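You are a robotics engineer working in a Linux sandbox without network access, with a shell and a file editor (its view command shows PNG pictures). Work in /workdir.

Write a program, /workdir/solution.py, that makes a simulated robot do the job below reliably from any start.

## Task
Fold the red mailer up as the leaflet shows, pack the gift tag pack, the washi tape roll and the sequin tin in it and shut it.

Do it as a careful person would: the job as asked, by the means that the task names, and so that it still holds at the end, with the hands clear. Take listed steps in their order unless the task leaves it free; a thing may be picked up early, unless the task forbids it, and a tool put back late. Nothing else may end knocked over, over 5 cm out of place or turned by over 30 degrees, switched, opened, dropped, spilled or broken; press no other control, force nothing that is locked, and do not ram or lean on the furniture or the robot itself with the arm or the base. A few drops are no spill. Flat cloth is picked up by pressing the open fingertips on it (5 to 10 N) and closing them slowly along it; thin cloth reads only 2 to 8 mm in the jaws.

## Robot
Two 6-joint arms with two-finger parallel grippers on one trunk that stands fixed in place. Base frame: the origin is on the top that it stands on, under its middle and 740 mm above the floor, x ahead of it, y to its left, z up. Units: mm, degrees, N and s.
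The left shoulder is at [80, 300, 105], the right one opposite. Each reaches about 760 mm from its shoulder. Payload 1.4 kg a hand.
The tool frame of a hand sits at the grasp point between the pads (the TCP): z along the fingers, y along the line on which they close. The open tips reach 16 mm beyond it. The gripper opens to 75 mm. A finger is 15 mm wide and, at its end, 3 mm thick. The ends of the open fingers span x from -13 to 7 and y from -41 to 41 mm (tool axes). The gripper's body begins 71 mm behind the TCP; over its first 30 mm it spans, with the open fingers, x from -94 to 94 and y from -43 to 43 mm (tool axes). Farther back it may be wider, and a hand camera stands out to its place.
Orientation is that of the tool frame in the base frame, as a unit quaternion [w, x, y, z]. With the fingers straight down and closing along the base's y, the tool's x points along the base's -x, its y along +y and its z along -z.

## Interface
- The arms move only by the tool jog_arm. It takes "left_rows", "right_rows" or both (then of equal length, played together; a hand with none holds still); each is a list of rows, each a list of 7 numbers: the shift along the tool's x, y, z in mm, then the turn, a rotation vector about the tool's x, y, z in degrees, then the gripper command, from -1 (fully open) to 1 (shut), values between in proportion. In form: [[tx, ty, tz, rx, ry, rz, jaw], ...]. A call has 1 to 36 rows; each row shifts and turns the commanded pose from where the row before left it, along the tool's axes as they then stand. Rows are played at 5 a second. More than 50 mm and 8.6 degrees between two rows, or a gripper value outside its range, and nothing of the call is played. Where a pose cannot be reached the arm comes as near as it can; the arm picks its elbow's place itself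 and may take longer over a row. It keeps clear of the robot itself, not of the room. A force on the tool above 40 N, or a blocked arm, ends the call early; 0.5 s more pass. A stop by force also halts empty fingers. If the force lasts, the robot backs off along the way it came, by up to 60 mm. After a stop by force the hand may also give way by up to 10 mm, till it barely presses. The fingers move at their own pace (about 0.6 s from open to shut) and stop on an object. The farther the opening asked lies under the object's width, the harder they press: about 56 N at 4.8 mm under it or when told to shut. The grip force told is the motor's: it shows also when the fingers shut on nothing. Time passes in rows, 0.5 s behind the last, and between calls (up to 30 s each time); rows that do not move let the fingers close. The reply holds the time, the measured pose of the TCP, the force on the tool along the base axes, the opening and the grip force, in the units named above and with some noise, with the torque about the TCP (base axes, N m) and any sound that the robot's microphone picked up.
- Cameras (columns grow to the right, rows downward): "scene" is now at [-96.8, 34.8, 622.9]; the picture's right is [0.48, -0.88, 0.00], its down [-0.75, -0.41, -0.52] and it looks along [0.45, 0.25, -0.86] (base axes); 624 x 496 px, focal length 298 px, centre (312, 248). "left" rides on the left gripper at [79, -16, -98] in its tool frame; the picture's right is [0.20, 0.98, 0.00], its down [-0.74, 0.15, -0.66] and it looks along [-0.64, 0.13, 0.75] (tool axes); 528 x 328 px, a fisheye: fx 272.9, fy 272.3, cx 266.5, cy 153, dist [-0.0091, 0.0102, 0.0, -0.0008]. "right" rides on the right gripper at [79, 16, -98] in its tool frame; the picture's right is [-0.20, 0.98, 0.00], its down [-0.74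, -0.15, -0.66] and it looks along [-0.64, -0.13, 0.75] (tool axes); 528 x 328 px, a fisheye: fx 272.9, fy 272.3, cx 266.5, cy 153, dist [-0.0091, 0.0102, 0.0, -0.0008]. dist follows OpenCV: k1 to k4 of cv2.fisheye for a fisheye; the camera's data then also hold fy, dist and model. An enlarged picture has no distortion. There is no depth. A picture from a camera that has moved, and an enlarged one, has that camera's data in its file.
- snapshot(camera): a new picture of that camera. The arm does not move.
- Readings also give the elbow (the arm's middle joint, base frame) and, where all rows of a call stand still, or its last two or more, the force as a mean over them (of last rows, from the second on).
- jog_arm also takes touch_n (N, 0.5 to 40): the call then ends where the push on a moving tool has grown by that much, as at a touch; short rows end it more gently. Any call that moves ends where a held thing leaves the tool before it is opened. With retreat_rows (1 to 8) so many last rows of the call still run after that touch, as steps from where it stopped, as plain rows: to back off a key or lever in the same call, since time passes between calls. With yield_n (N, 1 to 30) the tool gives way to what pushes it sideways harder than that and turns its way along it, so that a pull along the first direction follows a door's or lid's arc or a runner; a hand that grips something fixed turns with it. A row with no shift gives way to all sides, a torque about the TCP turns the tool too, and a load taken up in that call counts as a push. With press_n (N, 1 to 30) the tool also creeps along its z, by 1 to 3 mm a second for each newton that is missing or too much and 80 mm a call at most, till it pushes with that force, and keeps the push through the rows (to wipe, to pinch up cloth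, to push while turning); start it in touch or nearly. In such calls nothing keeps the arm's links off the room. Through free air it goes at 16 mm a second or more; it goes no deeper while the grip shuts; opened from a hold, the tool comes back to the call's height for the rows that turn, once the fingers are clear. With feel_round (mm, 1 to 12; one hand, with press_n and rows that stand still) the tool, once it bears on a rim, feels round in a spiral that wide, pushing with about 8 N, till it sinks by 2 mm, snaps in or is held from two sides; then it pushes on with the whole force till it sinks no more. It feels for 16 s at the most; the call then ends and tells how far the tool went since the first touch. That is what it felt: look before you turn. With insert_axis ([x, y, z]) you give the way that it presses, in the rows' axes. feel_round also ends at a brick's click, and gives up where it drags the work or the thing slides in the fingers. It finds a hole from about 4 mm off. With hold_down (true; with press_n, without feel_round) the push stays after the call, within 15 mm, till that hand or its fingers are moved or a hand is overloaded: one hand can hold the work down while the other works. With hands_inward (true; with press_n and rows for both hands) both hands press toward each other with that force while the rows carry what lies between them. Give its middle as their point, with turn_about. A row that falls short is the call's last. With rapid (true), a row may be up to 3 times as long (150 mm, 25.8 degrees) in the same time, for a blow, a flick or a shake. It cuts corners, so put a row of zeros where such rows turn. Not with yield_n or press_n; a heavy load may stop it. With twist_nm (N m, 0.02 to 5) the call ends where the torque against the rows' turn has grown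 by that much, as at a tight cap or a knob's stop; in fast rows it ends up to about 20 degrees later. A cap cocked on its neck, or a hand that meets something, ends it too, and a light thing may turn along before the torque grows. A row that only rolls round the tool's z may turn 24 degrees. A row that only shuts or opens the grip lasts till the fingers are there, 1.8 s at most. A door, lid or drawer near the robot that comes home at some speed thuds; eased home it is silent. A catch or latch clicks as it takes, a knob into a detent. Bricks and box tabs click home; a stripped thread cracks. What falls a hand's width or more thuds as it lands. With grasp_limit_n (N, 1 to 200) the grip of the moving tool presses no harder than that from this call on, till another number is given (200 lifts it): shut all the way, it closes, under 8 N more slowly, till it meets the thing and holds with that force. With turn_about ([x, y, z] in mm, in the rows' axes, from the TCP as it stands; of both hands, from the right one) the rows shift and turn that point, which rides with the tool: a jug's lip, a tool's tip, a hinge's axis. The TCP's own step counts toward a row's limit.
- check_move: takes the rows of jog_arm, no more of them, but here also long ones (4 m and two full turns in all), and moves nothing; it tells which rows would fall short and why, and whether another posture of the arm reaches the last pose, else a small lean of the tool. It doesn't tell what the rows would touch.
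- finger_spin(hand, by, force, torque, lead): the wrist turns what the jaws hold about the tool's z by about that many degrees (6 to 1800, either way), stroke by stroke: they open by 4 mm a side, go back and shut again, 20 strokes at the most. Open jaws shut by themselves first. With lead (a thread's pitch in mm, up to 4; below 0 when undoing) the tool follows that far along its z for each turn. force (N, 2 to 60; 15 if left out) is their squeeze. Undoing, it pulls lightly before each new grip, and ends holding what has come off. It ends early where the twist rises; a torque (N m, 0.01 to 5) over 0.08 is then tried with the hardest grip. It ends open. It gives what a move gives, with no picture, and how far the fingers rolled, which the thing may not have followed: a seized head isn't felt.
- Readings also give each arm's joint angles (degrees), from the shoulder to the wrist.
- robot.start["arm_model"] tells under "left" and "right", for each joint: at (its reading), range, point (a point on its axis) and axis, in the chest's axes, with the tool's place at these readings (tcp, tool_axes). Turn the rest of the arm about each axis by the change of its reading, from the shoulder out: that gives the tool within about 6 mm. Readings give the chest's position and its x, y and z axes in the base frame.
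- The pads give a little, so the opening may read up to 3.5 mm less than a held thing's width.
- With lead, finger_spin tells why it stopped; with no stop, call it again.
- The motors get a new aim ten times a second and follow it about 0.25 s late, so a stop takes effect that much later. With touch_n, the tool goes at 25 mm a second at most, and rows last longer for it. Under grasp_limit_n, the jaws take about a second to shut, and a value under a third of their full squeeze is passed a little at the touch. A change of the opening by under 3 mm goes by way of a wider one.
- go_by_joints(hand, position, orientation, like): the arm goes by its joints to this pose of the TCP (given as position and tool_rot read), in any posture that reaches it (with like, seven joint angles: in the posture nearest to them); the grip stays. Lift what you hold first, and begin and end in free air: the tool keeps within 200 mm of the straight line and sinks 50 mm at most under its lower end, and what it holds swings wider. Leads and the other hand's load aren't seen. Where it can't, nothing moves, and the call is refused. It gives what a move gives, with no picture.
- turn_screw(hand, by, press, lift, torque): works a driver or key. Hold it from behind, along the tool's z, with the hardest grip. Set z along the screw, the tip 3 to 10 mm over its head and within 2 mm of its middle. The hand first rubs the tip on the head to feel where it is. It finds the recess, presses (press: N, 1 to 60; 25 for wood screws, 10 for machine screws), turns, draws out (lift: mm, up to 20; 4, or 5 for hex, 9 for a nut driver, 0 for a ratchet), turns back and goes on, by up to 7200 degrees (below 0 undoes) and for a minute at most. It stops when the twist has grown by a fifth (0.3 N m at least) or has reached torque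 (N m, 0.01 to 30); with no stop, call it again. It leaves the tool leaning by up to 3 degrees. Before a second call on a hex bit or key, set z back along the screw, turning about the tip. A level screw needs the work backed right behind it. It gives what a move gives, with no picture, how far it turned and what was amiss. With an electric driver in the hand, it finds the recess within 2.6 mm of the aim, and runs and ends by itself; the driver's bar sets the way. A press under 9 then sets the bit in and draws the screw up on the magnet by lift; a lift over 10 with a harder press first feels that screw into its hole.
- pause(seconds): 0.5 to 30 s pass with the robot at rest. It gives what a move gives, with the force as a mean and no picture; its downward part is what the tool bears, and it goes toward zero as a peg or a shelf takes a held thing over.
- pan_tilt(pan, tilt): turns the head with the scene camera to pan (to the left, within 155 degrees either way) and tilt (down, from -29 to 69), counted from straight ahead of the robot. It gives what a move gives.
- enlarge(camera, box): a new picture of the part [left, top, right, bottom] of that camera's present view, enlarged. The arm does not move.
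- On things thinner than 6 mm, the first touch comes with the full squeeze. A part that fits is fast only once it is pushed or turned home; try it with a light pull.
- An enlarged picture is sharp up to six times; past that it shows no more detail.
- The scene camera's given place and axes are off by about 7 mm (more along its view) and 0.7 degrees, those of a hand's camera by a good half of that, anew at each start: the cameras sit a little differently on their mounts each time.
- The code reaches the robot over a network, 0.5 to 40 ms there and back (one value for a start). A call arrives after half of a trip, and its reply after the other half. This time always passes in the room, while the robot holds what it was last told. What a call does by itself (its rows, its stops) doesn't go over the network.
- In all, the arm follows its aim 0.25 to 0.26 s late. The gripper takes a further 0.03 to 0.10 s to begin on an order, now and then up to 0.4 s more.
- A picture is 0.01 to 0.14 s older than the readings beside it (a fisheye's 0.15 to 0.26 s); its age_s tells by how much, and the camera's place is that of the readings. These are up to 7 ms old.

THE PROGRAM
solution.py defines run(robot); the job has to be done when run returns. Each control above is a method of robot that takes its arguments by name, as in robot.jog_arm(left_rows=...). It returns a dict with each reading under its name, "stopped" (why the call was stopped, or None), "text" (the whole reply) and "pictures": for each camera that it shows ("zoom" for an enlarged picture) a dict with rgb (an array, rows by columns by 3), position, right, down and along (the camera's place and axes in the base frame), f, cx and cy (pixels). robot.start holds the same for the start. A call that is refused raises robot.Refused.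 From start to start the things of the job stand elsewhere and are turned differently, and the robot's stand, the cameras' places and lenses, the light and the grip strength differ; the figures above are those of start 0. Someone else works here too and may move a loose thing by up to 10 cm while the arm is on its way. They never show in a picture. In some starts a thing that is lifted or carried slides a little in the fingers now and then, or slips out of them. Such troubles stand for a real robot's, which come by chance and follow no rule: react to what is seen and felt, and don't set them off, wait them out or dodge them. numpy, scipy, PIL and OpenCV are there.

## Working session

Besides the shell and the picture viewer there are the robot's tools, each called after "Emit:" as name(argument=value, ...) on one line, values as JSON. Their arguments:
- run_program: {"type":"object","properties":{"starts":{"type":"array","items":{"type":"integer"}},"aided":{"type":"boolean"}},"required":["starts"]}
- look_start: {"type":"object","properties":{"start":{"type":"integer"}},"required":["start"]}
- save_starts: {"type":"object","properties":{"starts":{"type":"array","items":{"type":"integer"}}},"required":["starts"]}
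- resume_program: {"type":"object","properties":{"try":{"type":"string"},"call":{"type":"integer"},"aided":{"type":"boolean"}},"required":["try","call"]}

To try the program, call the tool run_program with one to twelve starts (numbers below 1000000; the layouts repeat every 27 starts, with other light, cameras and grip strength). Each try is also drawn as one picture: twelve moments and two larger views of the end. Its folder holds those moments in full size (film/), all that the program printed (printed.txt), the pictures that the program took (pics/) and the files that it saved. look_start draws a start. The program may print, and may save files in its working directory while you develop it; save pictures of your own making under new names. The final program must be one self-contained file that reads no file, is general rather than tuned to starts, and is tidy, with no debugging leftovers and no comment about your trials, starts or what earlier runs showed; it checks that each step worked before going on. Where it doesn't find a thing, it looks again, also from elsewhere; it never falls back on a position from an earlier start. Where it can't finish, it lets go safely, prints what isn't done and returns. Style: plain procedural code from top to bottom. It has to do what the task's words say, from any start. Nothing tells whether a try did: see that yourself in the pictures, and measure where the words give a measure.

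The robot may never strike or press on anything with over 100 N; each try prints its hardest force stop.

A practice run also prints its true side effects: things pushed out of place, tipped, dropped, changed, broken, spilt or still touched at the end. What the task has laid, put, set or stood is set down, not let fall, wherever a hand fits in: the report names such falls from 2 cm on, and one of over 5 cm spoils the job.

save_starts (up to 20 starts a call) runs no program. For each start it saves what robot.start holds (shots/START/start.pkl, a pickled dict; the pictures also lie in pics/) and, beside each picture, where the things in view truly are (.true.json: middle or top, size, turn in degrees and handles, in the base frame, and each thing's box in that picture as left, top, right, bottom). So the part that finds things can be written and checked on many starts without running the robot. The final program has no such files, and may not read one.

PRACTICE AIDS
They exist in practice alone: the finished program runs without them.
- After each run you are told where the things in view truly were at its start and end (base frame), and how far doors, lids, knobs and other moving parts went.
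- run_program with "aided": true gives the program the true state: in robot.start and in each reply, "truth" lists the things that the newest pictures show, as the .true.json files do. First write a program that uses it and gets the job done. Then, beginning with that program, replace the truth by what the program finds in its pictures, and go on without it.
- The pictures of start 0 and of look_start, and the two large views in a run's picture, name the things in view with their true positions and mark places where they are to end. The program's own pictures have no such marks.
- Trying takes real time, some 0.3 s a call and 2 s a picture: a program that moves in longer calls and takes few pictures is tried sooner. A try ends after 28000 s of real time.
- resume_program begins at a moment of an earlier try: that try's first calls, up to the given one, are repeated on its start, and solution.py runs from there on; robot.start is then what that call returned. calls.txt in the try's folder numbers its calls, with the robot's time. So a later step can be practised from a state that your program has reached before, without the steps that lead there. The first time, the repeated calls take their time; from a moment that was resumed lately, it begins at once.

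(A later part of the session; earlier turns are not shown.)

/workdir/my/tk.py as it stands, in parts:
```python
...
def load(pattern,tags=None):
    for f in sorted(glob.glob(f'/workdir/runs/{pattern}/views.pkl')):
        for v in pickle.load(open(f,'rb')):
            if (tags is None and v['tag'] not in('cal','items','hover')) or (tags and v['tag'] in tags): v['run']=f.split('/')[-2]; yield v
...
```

```bash
cd /workdir; for s in 50 32 53 58 59 63 8 35; do echo "## $s"; grep -E "^(open|comb|squeeze|drag|HEARD|catch|again)" runs/084_start$s/lines.txt | cut -c1-130 | grep -v "^comb" | sed -E 's/\([0-9,-]+\)//; s/(F|B|L|T)-?[0-9]+ //g; s/(be|fe|w)[+-]-?[0-9]+ //g' | head -14; done
```

```text
## 50
squeezed r -32,-60,5 F 1,-1,21 w66  
squeezed r -30,-56,4 F 2,-3,20 w70  
squeezed r -31,-63,4 F 2,-0,22 w62  F11
squeezed l 23,242,5 F 1,1,23 w60  F44
open r 86,-7,75 F -2,1,2 w58  o+79 t+90 i+8 be-86
squeeze r 95,-7,26 F 0,1,3 w8  be-86
HEARD click, click
drag r 95,-5,16 F 2,-2,9 w9  be-86
open l -88,-16,75 F 1,0,1 w58  o-76 t-93 i-8
squeeze l -94,-13,28 F -0,-1,3 w8  T-3
HEARD click, click
drag l -94,-10,15 F -2,-2,9 w10  T-3
## 32
squeezed r -30,-55,3 F 1,-1,19 w69  
squeezed r -31,-58,3 F 1,-2,20 w66  F8
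squeezed l 22,239,2 F 0,1,23 w63  F44
open r 89,-14,77 F -2,0,3 w58  o+84 t+81 i+10 be-84
squeeze r 95,-9,29 F -0,-0,2 w9  be-84
HEARD click, click
drag r 95,-7,15 F 1,-1,7 w10  be-84
open l -88,-14,74 F 2,2,2 w58  o-82 t-86 i-9
squeeze l -94,-11,25 F 0,1,2 w9  T-3
HEARD click, click
drag l -94,-8,10 F -2,-1,6 w10  T-3
## 53
squeezed l 32,-62,3 F 1,-0,18 w62  
squeezed r -23,239,2 F -1,1,21 w62  F48
open r 89,-9,76 F -2,1,2 w58  o+84 t+82 i+9 be-86
squeeze r 95,-5,29 F 0,-0,4 w9  be-86
HEARD click, click
drag r 95,-2,16 F 2,-2,8 w10  be-86
open l -90,-14,77 F 1,0,3 w58  o-83 t-83 i-9
squeeze l -94,-10,28 F 1,-1,0 w9  T-3
HEARD click, click
drag l -94,-7,16 F -1,-2,9 w10  T-3
## 58
squeezed r -31,-55,4 F 1,-1,19 w70  
squeezed r -31,-63,3 F 0,-1,22 w62  F10
squeezed l 24,245,3 F 0,2,20 w58  F45
open r 86,-8,76 F -2,-0,1 w58  o+84 t+84 i+9 be-84
squeeze r 95,-4,28 F 0,-0,2 w8  be-84
drag r 95,-4,27 F 3,-4,20 w8  be-84
squeeze r 95,-4,29 F -0,-1,2 w9  be-84
drag r 95,-4,28 F 3,-5,20 w9  be-84
squeeze r 95,-4,30 F 1,1,3 w8  be-84
drag r 94,-3,25 F 3,-3,15 w9  be-84
again l -70,-22,72 F -2,0,3 w0  o-90 t-79 i-11
open l -95,-21,75 F -1,0,1 w58  o-75 t-91 i-8
squeeze l -96,-16,29 F 3,-1,2 w8  T-3
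HEARD click, click
## 59
squeezed r -32,-60,3 F 3,-1,21 w65  
squeezed l 24,241,2 F 1,2,21 w61  F45
open r 89,-7,77 F -1,2,3 w58  o+85 t+81 i+9 be-81
squeeze r 96,-3,30 F -0,0,2 w8  be-81
HEARD click, click
drag r 96,1,17 F 1,-0,7 w9  be-81
open l -92,-10,76 F 1,1,2 w58  o-84 t-82 i-9
squeeze l -94,-7,29 F 1,0,1 w8  T-3
HEARD click, click
drag l -94,-5,15 F -1,-2,7 w9  T-3
## 63
squeezed r -35,-61,2 F 1,-2,20 w62  
squeezed l 26,244,3 F 2,1,23 w59  F46
squeezed l 25,239,3 F 2,1,21 w63  T4
open r 90,-10,79 F -2,1,2 w58  o+85 t+78 i+9 be-85
squeeze r 95,-4,31 F -2,1,3 w8  be-85
HEARD click, click
drag r 94,-1,17 F 2,-2,8 w9  be-85
open l -89,-14,73 F 3,0,2 w58  o-75 t-95 i-8
squeeze l -94,-11,25 F 1,0,1 w8  B86
HEARD click, click
drag l -94,-9,14 F -1,-2,8 w9  B86
## 8
squeezed l -28,-70,5 F -0,-0,18 w55  
squeezed l -27,-67,5 F 2,-2,19 w59  
squeezed l 14,-61,4 F 2,-1,20 w64  
squeezed l 24,246,4 F 2,1,23 w59  fe-20
open r 85,-14,74 F -2,0,2 w58  o+80 t+88 i+10 be-86
squeeze r 95,-12,25 F -1,-1,1 w9  be-86
HEARD click, click
drag r 95,-9,12 F 2,-1,6 w9  be-86
open l -91,-13,76 F 2,1,2 w58  o-84 t-84 i-9
squeeze l -96,-10,28 F 1,0,2 w9  L-9
HEARD click, click
drag l -96,-7,14 F -2,-1,7 w9  L-9
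## 35
squeezed l -29,-70,5 F 1,0,21 w56  
squeezed l -27,-63,5 F 2,-0,20 w63  F6
squeezed l 22,243,4 F 1,1,20 w63  fe-20
open r 88,-9,76 F -2,1,2 w58  o+84 t+85 i+9 be-87
squeeze r 94,-8,28 F -0,-2,1 w8  be-87
HEARD click, click
drag r 94,-5,15 F 1,-2,6 w9  be-87
open l -90,-18,74 F 2,0,1 w58  o-75 t-94 i-8
squeeze l -95,-17,27 F 1,-0,3 w8  L-8
HEARD click, click
drag l -96,-13,13 F -1,-2,7 w9  L-8
```

```bash
cd /workdir; cat > my/sd.py <<'E'
import sys,pickle,glob
for d in sys.argv[1:]:
    L=pickle.load(open(f'/workdir/runs/{d}/log.pkl','rb')); print('##',d)
    for i,e in enumerate(L):
        t=e.get('tags',[])
        if any(x in('open','comb','squeeze','drag','eased','done','catch') for x in t):
            k=e['known']; g=lambda n:k.get('red mailer '+n,{}).get('now',0)
            h='right' if e['S'].get(('held','left')) is not None else 'left'
            print(i,t[0],h,' '.join('%.0f'%g(h+' '+n) for n in('outer wall','wall top','inner wall','front ear','back ear')),'F%.0f B%.0f'%(g('front wall'),g('back wall')),'w%.1f'%e['r'][h+'_width'],'g%.0f'%e['r'][h+'_finger_force'],e['r'].get('heard') or '')
E
python3 my/sd.py 084_start60 | head -16; python3 my/sd.py 084_start58 | head -52; python3 my/sd.py 084_start63
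```

```text
## 084_start60
237 open right 89 71 17 98 90 F92 B86 w58.1 g0 
238 comb right 89 76 36 98 90 F91 B86 w57.8 g0 
239 comb right 88 77 52 98 90 F91 B86 w49.9 g1 
240 comb right 88 77 66 96 90 F91 B86 w40.1 g1 
241 comb right 88 77 78 92 90 F91 B86 w32.4 g0 
243 squeeze right 90 68 112 90 90 F91 B86 w8.4 g58 
245 drag right 90 71 109 90 90 F91 B86 w9.4 g6 
246 eased right 90 69 109 90 90 F91 B86 w14.4 g0 
249 squeeze right 90 68 112 90 90 F91 B86 w8.6 g40 
251 drag right 90 68 112 90 90 F91 B86 w8.6 g41 
252 eased right 90 68 108 90 90 F91 B86 w13.7 g0 
255 squeeze right 90 67 113 90 90 F91 B86 w8.4 g58 
257 drag right 90 68 112 90 90 F91 B86 w9.1 g10 
258 eased right 90 66 109 90 90 F91 B86 w13.9 g4 
261 done right 51 44 67 90 88 F91 B86 w70.3 g0 
## 084_start58
251 open right 84 84 9 98 90 F90 B84 w58.1 g0 
252 comb right 91 84 20 98 102 F90 B85 w58.1 g0 
253 comb right 90 91 32 98 93 F90 B86 w50.0 g0 
254 comb right 90 98 42 96 92 F90 B86 w40.1 g2 
255 comb right 90 98 54 94 92 F90 B86 w32.3 g1 
257 squeeze right 90 69 111 90 90 F90 B86 w8.5 g39 
259 drag right 90 69 111 90 90 F90 B86 w8.5 g38 
260 eased right 90 70 107 90 90 F90 B86 w13.6 g0 
263 squeeze right 90 68 112 90 90 F90 B84 w8.8 g25 
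265 drag right 90 69 111 90 90 F90 B84 w8.8 g26 
266 eased right 90 70 107 90 90 F91 B84 w13.9 g0 
269 squeeze right 90 68 112 90 90 F91 B83 w8.5 g47 
271 drag right 90 74 106 90 90 F91 B83 w9.2 g14 
272 eased right 90 75 104 90 90 F91 B84 w15.0 g0 
275 done right 90 76 104 90 90 F91 B84 w69.7 g0 
308 open left 75 91 8 96 88 F89 B91 w58.1 g0 
309 comb left 77 75 38 99 88 F89 B91 w57.8 g0 
310 comb left 87 68 49 111 89 F91 B91 w50.0 g0 
311 comb left 88 90 51 90 89 F90 B91 w40.1 g0 
312 comb left 89 98 55 90 90 F90 B91 w32.0 g1 
314 squeeze left 90 70 110 90 90 F88 B91 w8.5 g54 
316 drag left 90 81 100 90 90 F88 B91 w9.9 g7 click, click
317 eased left 90 81 98 90 90 F88 B91 w13.9 g1 
319 done left 90 82 98 90 90 F88 B91 w36.0 g0 
411 eased left 90 82 98 90 90 F87 B86 w35.0 g0 
## 084_start63
237 open right 85 78 9 96 89 F91 B84 w58.1 g0 
238 comb right 90 91 13 96 95 F91 B85 w58.0 g0 
239 comb right 90 95 24 96 93 F91 B86 w50.0 g0 
240 comb right 90 99 38 96 93 F91 B86 w40.1 g1 
241 comb right 90 99 52 94 92 F91 B87 w32.6 g0 
243 squeeze right 90 68 112 90 90 F91 B86 w8.5 g60 
245 drag right 90 82 99 90 90 F91 B86 w9.4 g6 click, click
246 eased right 90 82 98 90 90 F91 B86 w17.3 g0 
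248 done right 90 82 98 90 90 F91 B86 w36.2 g0 
275 open left 75 95 8 95 88 F89 B86 w58.1 g0 
276 comb left 90 91 12 95 117 F89 B86 w58.0 g0 
277 comb left 91 70 45 111 116 F89 B86 w50.2 g1 
278 comb left 88 87 56 90 90 F89 B86 w40.3 g0 
279 comb left 89 97 57 90 90 F89 B86 w32.0 g0 
281 squeeze left 90 67 113 90 90 F89 B86 w8.5 g60 
283 drag left 90 81 100 90 90 F89 B86 w9.4 g6 click, click
284 eased left 90 80 99 90 90 F89 B86 w14.6 g0 
286 done left 90 80 99 90 90 F89 B86 w35.6 g0 
378 eased left 90 80 99 90 90 F89 B90 w35.3 g0 
```

```bash
cd /workdir; python3 - <<'E'
import pickle,glob
import numpy as np
for d in sorted(glob.glob('runs/08[134]_start*')):
    try: L=pickle.load(open(d+'/log.pkl','rb'))
    except Exception: continue
    out=[]
    for i,e in enumerate(L):
        t=e.get('tags',[])
        if 'drag' in t:
            h='right' if e['S'].get(('held','left')) is not None else 'left'
            k=e['known']; g=lambda n,k=k:k.get('red mailer '+n,{}).get('now',0)
            if e['r'][h+'_width']>13: continue
            out.append('%s g%s dt%s t%.0f B%.0f %s'%(h[0],'/'.join('%.0f'%L[j]['r'][h+'_finger_force'] for j in (i-2,i-1,i)),'%.1f'%(L[i-2]['clock']-L[i-3]['clock']),g(h+' wall top'),g('back wall'),'CL' if 'click' in str(e['r'].get('heard'))+str(L[i+1]['r'].get('heard')) else '--'))
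    print(d[5:],' | '.join(out))
E
```

```text
081_start29 r g53/9/6 dt1.4 t83 B86 CL | l g53/9/5 dt1.4 t84 B86 CL
081_start30 r g50/8/4 dt1.3 t82 B86 CL | l g50/8/4 dt1.4 t83 B86 CL
081_start31 r g27/27/26 dt1.3 t70 B86 -- | r g54/6/6 dt1.3 t82 B84 CL | l g54/9/6 dt1.7 t83 B91 CL
081_start32 r g51/8/5 dt1.4 t82 B86 CL | l g50/8/5 dt1.3 t83 B86 CL
081_start33 r g58/10/6 dt1.3 t82 B86 CL | l g58/9/6 dt1.3 t81 B86 CL
081_start36 r g50/10/7 dt1.5 t83 B86 CL | l g60/10/8 dt1.5 t80 B86 CL
081_start37 r g43/9/5 dt1.9 t83 B85 CL | l g58/9/6 dt1.4 t83 B85 CL
081_start40 r g58/10/8 dt1.3 t82 B86 CL | l g58/10/6 dt1.3 t81 B86 CL
081_start41 r g52/9/6 dt1.3 t82 B86 CL | l g33/33/32 dt1.4 t70 B86 -- | l g27/26/27 dt5.9 t70 B86 -- | l g52/13/14 dt1.3 t80 B86 CL
081_start42 r g57/9/6 dt1.3 t82 B86 CL | l g56/9/7 dt1.3 t81 B86 CL
081_start44 r g52/10/6 dt1.4 t82 B86 CL | l g60/10/6 dt1.3 t81 B86 CL
081_start50 r g58/10/6 dt1.5 t82 B87 CL | l g58/10/7 dt1.3 t82 B87 CL
083_start31 r g53/9/6 dt1.4 t83 B86 CL | l g54/10/5 dt1.3 t84 B86 CL
083_start32 r g51/8/6 dt1.3 t60 B82 -- | r g50/6/5 dt1.3 t61 B82 -- | r g42/12/12 dt1.4 t61 B82 -- | r g49/28/28 dt1.3 t58 B82 -- | r g51/13/13 dt1.3 t60 B82 -- | r g49/7/3 dt1.2 t56 B82 -- | r g49/13/13 dt1.3 t60 B82 --
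083_start34 
083_start35 
083_start50 r g57/10/7 dt1.3 t82 B86 CL | l g58/10/7 dt1.3 t83 B86 CL
083_start53 r g41/41/41 dt1.3 t69 B86 -- | r g58/7/5 dt1.3 t83 B86 CL | l g58/10/6 dt1.9 t82 B85 CL
083_start54 r g57/10/7 dt1.3 t82 B86 CL | l g56/9/6 dt1.1 t82 B86 CL
083_start55 r g59/10/8 dt1.4 t82 B90 CL | l g58/10/6 dt1.8 t82 B90 CL
083_start56 r g53/9/6 dt1.3 t82 B86 CL | l g53/9/4 dt1.3 t84 B86 CL
083_start57 r g50/8/5 dt1.4 t83 B86 CL | l g50/9/5 dt1.3 t83 B86 CL
083_start7 
083_start8 
084_start12 
084_start32 r g51/9/5 dt1.5 t82 B85 CL | l g51/8/5 dt1.3 t83 B85 CL
084_start34 
084_start35 r g44/8/4 dt1.3 t83 B86 CL | l g52/9/5 dt1.3 t83 B86 CL
084_start50 r g59/9/6 dt1.3 t82 B86 CL | l g58/10/6 dt1.3 t84 B86 CL
084_start53 r g57/10/6 dt1.3 t84 B86 CL | l g58/10/6 dt1.9 t82 B86 CL
084_start58 r g39/38/38 dt1.4 t69 B86 -- | r g25/26/26 dt5.9 t69 B84 -- | r g47/13/14 dt1.3 t74 B83 -- | l g54/9/7 dt1.3 t81 B91 CL
084_start59 r g51/9/5 dt1.3 t84 B85 CL | l g51/9/4 dt1.5 t83 B85 CL
084_start60 r g58/10/6 dt1.3 t71 B86 -- | r g40/40/41 dt1.2 t68 B86 -- | r g58/14/10 dt1.4 t68 B86 --
084_start63 r g60/10/6 dt2.0 t82 B86 CL | l g60/10/6 dt1.3 t81 B86 CL
084_start7 
084_start8 r g52/9/5 dt1.3 t83 B86 CL | l g52/8/5 dt1.4 t84 B86 CL
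```

```bash
cd /workdir; cat my/geo.py | head -60; cat my/dry.py
```

```text
import sys;sys.path.insert(0,'/workdir/my')
from lib import *
from PIL import Image
def hand_solids(hand,gap):
    out={}
    for s in (1,-1):
        g=gap/2
        out['fing%+d'%s]=np.array([(x,s*(g+t*k),z) for x,z,t in [(5,15,2.5),(-7,15,2.5),(5,-15,7),(-37,-15,7),(5,-70,24),(-95,-70,24),(-95,-57,20)] for k in (0,1)],float)
    bx=lambda a,b:np.array([(x,y,z) for x in (a[0],b[0]) for y in (a[1],b[1]) for z in (a[2],b[2])],float)
    out['rack']=bx((-95,-gap/2-32,-85),(5,gap/2+32,-68))
    out['body']=bx((-95,-47,-100),(5,47,-72))
    t=np.linspace(0,2*np.pi,9)[:-1]
    out['motor']=np.array([(-44+31*np.cos(a),31*np.sin(a),z) for a in t for z in (-100,-195)])
    cy=-16 if hand=='left' else 16
    out['cam']=np.array([(79+a,cy+b,-98+c) for a,c in [(17,0),(-17,0),(0,17),(0,-17)] for b in (-13,13)],float)
    out['stalk']=np.array([(x,y+b,z+c) for x,y,z in [(-15,0,-118),(70,cy,-100)] for b in (-5,5) for c in (-5,5)],float)
    return out
def fill(V,n=5):
    t=np.linspace(0,1,n+1)[1:-1,None,None]
    i,j=np.triu_indices(len(V),1)
    return np.vstack([V,(V[i]*(1-t)+V[j]*t).reshape(-1,3)])
def links(hand,P,R):
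    az,sh,el,wr,side,roll=np.radians(ik(hand,P,R)[0])
    r=np.array([np.cos(az),np.sin(az),0]); along=lambda a:r*np.sin(a)+UP*np.cos(a)
    s=BASE[hand]+20*r+105*UP; e=s+264*along(sh); j=e+252.2*along(sh+el-np.radians(13.76)); w=j+74*along(sh+el+wr)
    x0=along(sh+el+wr+np.pi/2)
    cam=P+R@[79,-16 if hand=='left' else 16,-98]
    return dict(base=(BASE[hand],BASE[hand]+105*UP,45),upper=(s,e,35),fore=(e,j,35),wrist=(j,w,35),m5=(w,w-55*x0,30),motor=(w,w+80*R[:,2],32),body=(P+R@[-75,0,-72],P+R@[-15,0,-72],45),fing=(P+R@[-30,0,-50],P+R@[0,0,10],20),cam=(cam,cam,18),stalk=(P+R@[-20,0,-118],cam,6))
def segd(a,b):
    t=np.linspace(0,1,12)[:,None]; A=a[0]+(a[1]-a[0])*t; d=b[1]-b[0]
    s=np.clip((A-b[0])@d/max(d@d,1e-9),0,1)[:,None]
    return np.linalg.norm(A-b[0]-s*d,axis=1).min()-a[2]-b[2]
POLE=(np.array([0,0,0.]),np.array([-180,0,600.]),25)
def poly_dist(pts,name,placed):
    R,t=placed[name]; L=(pts-t)@R; V=PANELS[name][3][:,:2]
    e=np.roll(V,-1,0)-V; d=L[:,None,:2]-V
    s=np.clip((d*e).sum(2)/(e*e).sum(1),0,1); dist=np.linalg.norm(d-s[...,None]*e,axis=2).min(1)
    cr=e[:,0]*d[...,1]-e[:,1]*d[...,0]; ins=(cr>=0).all(1)|(cr<=0).all(1)
    return np.hypot(np.where(ins,0,dist),L[:,2]-1.5)-1.5
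def selfclear(poses):
    L={h:links(h,*poses[h]) for h in poses}; c={}
    for h in L:
        for a in ['body','fing','cam','motor','stalk']:
            for b in ['base','upper']: c[h[0]+'.'+a+'-'+b]=segd(L[h][a],L[h][b])
        for a in L[h]: c[h[0]+'.'+a+'-pole']=segd(L[h][a],POLE)
    if len(L)==2:
        for a in L['left']:
            for b in L['right']: c['l.'+a+'-r.'+b]=segd(L['left'][a],L['right'][b])
    k=min(c,key=c.get); return k,round(c[k])
def report(poses,gaps,box=None,lim=12,tag=''):
    out=[tag]
    for h,(P,R) in poses.items():
        q,sl=ik(h,P,R); out.append(f'{h[0]} q={np.round(q).astype(int)} sl={sl:.0f}')
        pts={k:P+fill(V,8)@R.T for k,V in hand_solids(h,gaps[h]).items()}
        for k,(a,b,r) in links(h,P,R).items():
            if k in('fore','wrist','m5'): pts[k]=(np.linspace(a,b,12)[:,None]+r*np.vstack([np.eye(3),-np.eye(3)])).reshape(-1,3)
        near=[f'{k}/table {p[:,2].min():.0f}' for k,p in pts.items() if p[:,2].min()<lim and not k.startswith('fing')]
        if box:
            pl=fold(box)
            for k,p in pts.items():
import sys,pickle,json;sys.path.insert(0,'/workdir/my');sys.path.insert(0,'/workdir')
import geo,numpy as np
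import solution as M
from scipy.spatial.transform import Rotation as Rot
if M.STATE: M.KNOWN.update(M.STATE[1])
T=None
if len(sys.argv)>1:
    N=int(sys.argv[1]); T=json.load(open(f'/workdir/shots/{N}/pics/000_scene.true.json')); T={x['name']:x for x in (T if isinstance(T,list) else T['things'])}
    for c in ('left','right'):
        t=json.load(open(f'/workdir/shots/{N}/pics/000_{c}.true.json')); T.update({x['name']:x for x in (t if isinstance(t,list) else t['things'])})
    m=T['red mailer']; box=dict(x=m['centre'][0],y=m['centre'][1],yaw=(m['yaw']+30)%360-30); M.KNOWN.update({k:v for k,v in T.items() if 'mailer' not in k})
    l,b=T.get('mailer leaflet'),T.get('small kit board')
    M.locate_leaflet=lambda v:(np.array([*l['centre'][:2],0])-96.5*M.turn(M.UP,l['yaw'])[:,1],M.turn(M.UP,l['yaw'])) if l and l['centre'][0]>200 else None
    M.locate_board=lambda v:b and (np.array([*b['centre'][:2],0]),M.turn(M.UP,b['yaw']),[60,140])
    M.find_blank=lambda:M.look(); M.solve_errors=lambda *a:(M.tb(),M.S['error']); M.set_gauge=M.close_up=M.prepare=lambda *a:None
    if len(sys.argv)>2: M.ALL=sys.argv[2]
else: box=M.tb()
raw=M.pose_at; seen=set()
def warn(k,msg):
    if k not in seen: seen.add(k); print('!!',msg)
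def where():
    f=sys._getframe(); out=[]
    while f:
        n=f.f_code.co_name
        if f.f_code.co_filename.endswith('solution.py') and n not in('run','job','play','move','call','<listcomp>','<lambda>','<genexpr>'): out.append(f'{n}:{f.f_lineno}')
        f=f.f_back
    return '<'.join(out[:3])
def pose_at(hand,p,R,F=None,tip=M.TIP):
    if F is not None:
        q,sl=M.ik(hand,*raw(hand,p,R,F,tip))
        if sl<1: warn(('L',where(),hand),f'line {where()} loaded {hand} q={np.round(q)} slack {sl:.0f}')
    return raw(hand,p,R,None,tip)
M.pose_at=pose_at
class Mock:
    Refused=RuntimeError
    def __init__(s):
        s.pose={h:(np.array([397.,sg*295,115]),np.diag([-1.,1,-1])) for h,sg in(('left',1),('right',-1))}; s.gap={h:75 for h in s.pose}; s.rows=0; s.calls=0
        if T: r=pickle.load(open(f'/workdir/shots/{N}/start.pkl','rb')); s.pose={h:(np.array(r[h+'_position']),Rot.from_quat(np.roll(r[h+'_tool_rot'],-1)).as_matrix()) for h in s.pose}
        if M.STATE: s.pose=dict(M.STATE[0]['cmd']); s.gap={h:37.5*(1-j) for h,j in M.STATE[0]['jaw'].items()}
        for k in [k for k in (M.STATE[0] if M.STATE else []) if k[0]=='held' and M.STATE[0][k]]: s.pose[k[1]]=M.STATE[0]['cmd'][k[1]]=raw(k[1],*M.STATE[0][k])
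        s.start=s.reply()
    def reply(s):
        r={'stopped':None,'text':'','pictures':{k:dict(rgb=np.zeros((496,624,3),'u1'),position=np.array([-97,0,620.]),right=np.array([0,-1.,0]),down=np.array([-.86,0,-.5]),along=np.array([.5,0,-.86]),f=298,cx=312,cy=248) for k in('scene','zoom','left','right')}}
        for h,(P,R) in s.pose.items():
            x,y,z,w=Rot.from_matrix(R).as_quat()
            r.update({h+'_position':P,h+'_tool_rot':[w,x,y,z],h+'_ft_force':[0,0,0.],h+'_wrist_torque':[0,0,0.],h+'_width':s.gap[h],h+'_finger_force':0})
        r['truth']=[dict(name='red mailer',centre=[box['x'],box['y'],2],yaw=box['yaw'],tilt=0)]+[dict(name='red mailer '+n,now=box.get(k,0)) for n,k in M.NAMES.items()]
        return r
    def jog_arm(s,**k):
        rows={h:k[h+'_rows'] for h in s.pose if h+'_rows' in k}; s.calls+=1
        for i in range(len(list(rows.values())[0])):
            s.rows+=1
            for h in rows:
                r=rows[h][i]; P,R=s.pose[h]; s.pose[h]=P+R@r[:3],R@Rot.from_rotvec(r[3:6],degrees=True).as_matrix(); s.gap[h]=37.5*(1-r[6])
                if np.linalg.norm(r[:3])>50 or np.linalg.norm(r[3:6])>8.6: warn(('row',where()),f'line {where()} row too long')
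                P,R=s.pose[h]
                for n,V in geo.hand_solids(h,s.gap[h]).items():
                    z=(P+V@R.T)[:,2].min()
                    if z<(5 if not n.startswith('fing') else -8): warn((n,where(),h),f'line {where()} {h} {n} z={z:.0f}')
            f=sys._getframe(); names=[]
            while f: names.append(f.f_code.co_name); f=f.f_back
            if {'swing','go_home','withdraw'}&set(names):
                pl=geo.fold(box)
                for h in rows:
                    P,R=s.pose[h]; pts=P+np.vstack([geo.fill(V,4) for V in geo.hand_solids(h,s.gap[h]).values()])@R.T
                    d,n=min((geo.poly_dist(pts,n,pl).min(),str(n)) for n in geo.PANELS)
                    if d<12: warn(('sw',s.calls,h,n),f'{names[2:6]} {h} sweeps {n} {d:.0f} row {i}')
            for h in rows:
                c=M.clearance(h,*s.pose[h])
                P,R=s.pose[h]; pts=P+np.vstack([geo.fill(V,3) for V in geo.hand_solids(h,s.gap[h]).values()])@R.T; g=M.obstacle_gap(pts)
                if g<8 and not {'pick'}&set(names): warn(('g',where(),h),f'line {where()} {h} obstacle {g:.0f} at {P.round()}')
                if c<18: warn(('c',where(),h),f'line {where()} {h} clearance {c:.0f}')
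            n,d=geo.selfclear(s.pose)
            if d<8: warn((n,where()),f'line {where()} self {n} {d}')
        return s.reply()
    def __getattr__(s,n): return lambda **k:s.reply()
rob=Mock()
def expect(show=False,tag='',**k):
    k.pop('cost',0)
    for n,v in k.items(): box[eval(n.replace('_p',"',1)").replace('_m',"',-1)").replace('fe',"('front ear").replace('be',"('back ear").replace('outer',"('outer").replace('inner',"('inner").replace('top',"('top").replace('wing',"('wing")) if n[-2:] in('_p','_m') else n]=v
    M.learn(M.note(rob.reply()))
    if __import__('os').environ.get('V'): geo.report(rob.pose,rob.gap,box,tag=tag)
    if show: IMS.append(geo.draw(rob.pose,rob.gap,box))
IMS=[]; M.DRY=True
M.snap=lambda c:None; M.look=lambda *a,**k:M.S.update(box=M.tb()) or M.S['box']; M.keep=lambda *a,**k:None; M.say=lambda *a:a[0] in('UNREACH','SETBACK','ROOMY','carry','flip ease') and print(*a); M.mine=lambda p:np.array(p,float); M.true_pose=M.motor_pose=lambda h,P,R:(P,R)
if M.STATE: M.STATE[0].pop('gauge',0)
M.on_board=lambda *a:True; M.best_fit=lambda *a:M.tb(); M.looked=lambda *a:None; M.locate_item=lambda v,n,*a:(1,np.r_[M.KNOWN[n]['centre'][:2],9.],M.KNOWN[n]['yaw'] if 'pack' in n else None); M.expect=expect; M.st=lambda *a,**k:None; M.dump=lambda:None
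M.run(rob); print('calls',rob.calls,'rows',rob.rows)
if IMS: geo.show(IMS)
```

```bash
cd /workdir; cut -c1-170 runs/084_start35/lines.txt | sed -n '60,96p;116,152p;226,258p'
```

```text
ROOMY (208,72,-21)  [-14.   0.   0.] 1
ROOMY (212,50,-19)  [-20.   0.   0.] 1
ROOMY (216,28,-18)  [-28.   6.   0.] 1
ROOMY (220,6,-16)  [-34.  12.   0.] 2
ROOMY (224,-16,-14)  [-40.  28.   0.] 2
ROOMY (228,-38,-12)  [-54.  12.   0.] 2
ROOMY (232,-59,-11)  [-60.  20.   0.] 3
ROOMY (236,-81,-9)  [-68.  -6.   0.] 3
carry {'left': 5, 'right': 11}
ROOMY (208,72,-21)  [-14.   0.   0.] 1
ROOMY (212,50,-19)  [-20.   0.   0.] 1
ROOMY (216,28,-18)  [-28.   6.   0.] 1
ROOMY (220,6,-16)  [-34.  12.   0.] 2
ROOMY (224,-16,-14)  [-40.  28.   0.] 2
ROOMY (228,-38,-12)  [-54.  12.   0.] 2
ROOMY (232,-59,-11)  [-60.  20.   0.] 3
ROOMY (236,-81,-9)  [-68.  -6.   0.] 3
carry right 116.0 (240,-103,-7) 
astride r 25,-88,8 F -0,-1,1 w75 (201,116,-26) F27
closing r 23,-93,15 F 2,-3,8 w38 (202,120,-25) F38
gripped r 25,-73,44 F -1,-1,0 w8 (203,125,-25) F75 tilt2
carried r 27,-62,47 F -1,1,0 w2 (232,-114,-7) F86 B3 fe-20 tilt3
left r 34,-96,80 F -0,-1,-1 w74 (237,-97,-9) F46 fe-20 tilt2
LOOK turn_blank (237,-96,-8) F45 mis1390 WIDE | err fe--20
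flip ease left 4.005832015323437 [ 0.  0. -1.]
abut l 23,309,3 F -0,5,5 w75 (237,-97,-9) F46 fe-20 tilt2
anchored l 23,239,5 F 0,-1,19 w74 (237,-97,-9) F46 fe-20 tilt2
 l 23,313,2 F 0,-1,19 w74 (237,-97,-9) F46 fe-20 tilt2
squeezed l 22,243,4 F 1,1,20 w63 (234,-92,-10) F45 fe-20
7.3
flip l 22,240,4 F 0,5,23 w62 (234,-92,-10) F45 T10 fe-20
flip l 22,239,4 F -1,5,22 w62 (234,-92,-10) F45 T23 fe-20
flip l 22,239,4 F -1,5,20 w60 (234,-92,-10) F45 T34 fe-20
flip l 22,240,2 F -1,5,20 w55 (234,-92,-10) F45 T43 fe-20
flipped l 23,242,42 F 0,-0,-1 w75 (233,-94,-10) F45 T19 fe-20
LOOK raise_back (233,-93,-9) F46 T11 mis1501 WIDE | err T-7 fe--20
hold r -9,-17,1 F 4,-6,22 w0 (233,-91,-10) F42 T19 o+4 fe-20
free l 14,184,65 F 0,-1,-2 w0 (234,-89,-10) F40 B84 L-8 be+-13 o+3 fe-20 be--13
LOOK raise_back (232,-88,-10) F41 B85 L-10 be+-16 be--14 mis3279 WIDE | err fe--20
ROOMY (285,-55,-48)  [-68.  66.   0.] 4
ROOMY (231,-78,-14)  [-66.  28.   0.] 3
ROOMY (229,-68,-18)  [-60.   8.   0.] 2
ROOMY (228,-58,-22)  [-48.  14.   0.] 2
ROOMY (226,-48,-25)  [-34.  14.   0.] 2
ROOMY (225,-38,-29)  [-28.  14.   0.] 1
ROOMY (223,-29,-33)  [-20.  14.   0.] 1
ROOMY (222,-19,-37)  [-8. 14.  0.] 1
ROOMY (220,-9,-40)  [ 0. 14.  0.] 1
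carry right 115.9 (217,11,-48) 
astride r -25,-81,18 F 2,-0,1 w75 (233,-89,-11) F40 B84 L-8 be+-13 o+3 fe-20 be--13
closing r -27,-63,21 F 1,1,4 w3 (232,-92,-11) F85 B79 L-8 fe+-5 be+-13 o+4 fe-20 be--13
gripped r -27,-61,38 F -1,-2,0 w3 (230,-91,-11) F80 B79 L-8 be+-13 fe-20 be--13 tilt8
carried r -27,-62,42 F 1,1,2 w3 (208,9,311) F80 B79 L-8 be+-13 fe--84 be--13 tilt9
left r -40,-96,69 F -1,-0,-2 w74 (224,1,314) F48 B77 L-8 be+-13 fe--44 be--11 tilt14
LOOK turn_blank (223,2,314) F73 B66 L-10 be+-16 be--14 mis3986 WIDE | err F+25 fe-+44 B-11
ROOMY (280,0,270)  [-12.  28.   0.] 1
ROOMY (228,5,310)  [-6.  8.  0.] 0
ROOMY (232,7,306)  [-6.  8.  0.] 0
ROOMY (237,10,301)  [-6.  8.  0.] 0
ROOMY (241,12,297)  [-8.  6.  0.] 0
carry right 116.0 (268,28,270) 
astride r 22,-53,37 F -0,-1,1 w74 (224,1,314) F48 B77 L-8 be+-10 fe--43 be--11 tilt13
closing r 23,-62,34 F 0,-1,0 w3 (232,9,314) F85 B73 L-8 be+-10 fe--42 be--11 tilt3
gripped r 21,-63,37 F 1,3,1 w2 (227,3,315) F84 B73 L-8 be+-10 fe--42 be--11 tilt4
carried r 22,-62,40 F -1,-0,2 w2 (257,29,270) F83 B74 L-8 be+-10 fe--42 be--11 tilt6
left r 24,-95,66 F 0,0,-2 w75 (270,27,270) F48 B74 L-8 be+-10 fe--41 be--11 tilt7
LOOK turn_blank (271,28,270) F91 B69 L-10 be+-16 be--14 mis1563 WIDE | err F+42 fe-+41
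ROOMY (275,0,270)  [-88. -28. -20.] 5
astride r 34,-66,18 F 1,-1,0 w75 (271,26,271) F48 B73 L-8 be+-10 fe--34 be--11 tilt5
STOP None ["row 8 (row 8: the arm would meet the robot's body; short by 10.0 mm and 2.0 degrees)"]
held r 40,-62,8 F -1,-0,5 w2 (184,-40,249) F82 B72 L-8 be+-10 fe--33 be--11
LOOK steady_front (184,-38,250) F83 B73 L-10 be+-16 be--14 mis1287 WIDE | err fe-+33
by l -141,-85,25 F -1,0,0 w0 (184,-40,249) F82 B72 L-8 be+-10 fe--33 be--10
ear l -124,-30,37 F -1,-0,1 w0 (184,-40,249) F82 B72 L-8 be+-10 fe--33 be--10
comb l -83,-16,32 F 1,-0,2 w40 (278,-6,269) F89 B86 L-8 fe-91 be-90 o-89 t-92 i-50
comb l -86,-16,25 F 1,0,2 w35 (278,-6,269) F89 B86 L-8 fe-90 be-90 o-89 t-98 i-55
squeeze l -95,-17,27 F 1,-0,3 w8 (279,-6,269) F89 B86 L-8
HEARD click, click
drag l -96,-13,13 F -1,-2,7 w9 (279,-6,269) F89 B86 L-8
eased l -95,-13,8 F -2,-2,4 w15 (279,-6,269) F89 B86 L-8
done l -94,-52,77 F 0,0,-2 w36 (279,-6,269) F89 B86 L-8
LOOK erect_side (283,-8,270) F89 B92 L-10 be-90 fe-90 o-106 t-97 i-56 mis826 WIDE | err t-+14 o-+16 i--41
HOVER gift tag pack 0.88 [ 431. -243.    9.] 282 (array([ 431.9, -245.2,   14. ]), -77.0, 0)
HOVER washi tape roll 0.83 [ 366. -285.    9.] None (array([ 367.2, -288.6,   14. ]), -101.0, 0)
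HOVER sequin tin 0.03 [ 390. -348.    9.] None (array([ 236.3, -321.3,   14. ]), -82.0, 0)
HOVER gift tag pack 0.88 [ 432. -251.    3.] 282 (array([ 431.9, -245.2,   14. ]), -77.0, 0)
HOVER washi tape roll 0.87 [ 367. -288.    9.] None (array([ 367.2, -288.6,   14. ]), -101.0, 0)
HOVER sequin tin 0.03 [ 477. -165.    9.] None (array([ 236.3, -321.3,   14. ]), -82.0, 0)
down [ 431.8 -250.7   10.3] [ 2.6  1.8 10.2]
gripped [ 430.3 -251.5   10.9] 48.9
LOOK fetch (283,-7,270) F89 B92 L-10 mis770 WIDE | err
low r 113,224,8 F -1,1,4 w49 (108,141,251) F89 B90 L-8 T8 tilt49
down r 113,228,7 F 6,-6,22 w49 (107,142,251) F89 B90 L-8 T8 tilt48
before r 103,210,30 F 4,7,8 w0 (116,153,260) F89 B90 L-4 T7 w+-4 tilt40
nudged r 112,223,14 F -1,0,-1 w0 (107,150,253) F89 B90 L-10 T7 tilt45
LOOK pack (223,100,297) F88 B116 L-10 mis6594 WIDE | err T-7 x+74 B+26 yaw+44 y-41
ITEM gift tag pack [160.2 186.6   8. ] 0
INBOX gift tag pack (0.2777087092399597, array([127.8, 171.7,   6. ]), np.int64(4)) (array([277.9, -69.1,   8. ]), -5.0, 0)
HOVER washi tape roll 0.86 [ 369. -288.    9.] None (array([ 367.2, -288.6,   14. ]), -101.0, 0)
HOVER sequin tin 0.02 [ 277. -211.    9.] None (array([ 237.3, -321.3,   14. ]), -82.0, 0)
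down [ 372.8 -286.5   11.4] [-1.8  0.5  5.5]
gripped [ 372.  -287.6   12. ] 44.4
LOOK fetch (221,100,298) F85 B116 L-10 mis6263 WIDE | err T-7 x+72 B+25 yaw+46 y-41
low r 27,140,24 F 2,-0,-1 w44 (132,228,235) F89 B90 L-6 T7 tilt87
down r 21,137,15 F 2,-1,4 w44 (141,232,237) F89 B90 T7 tilt90
LOOK pack (188,152,286) F85 B116 L-10 mis5704 WIDE | err T-7 x+54 B+25 yaw+51 y-84
ITEM washi tape roll [ 23.7 142.3  13. ] 2
```

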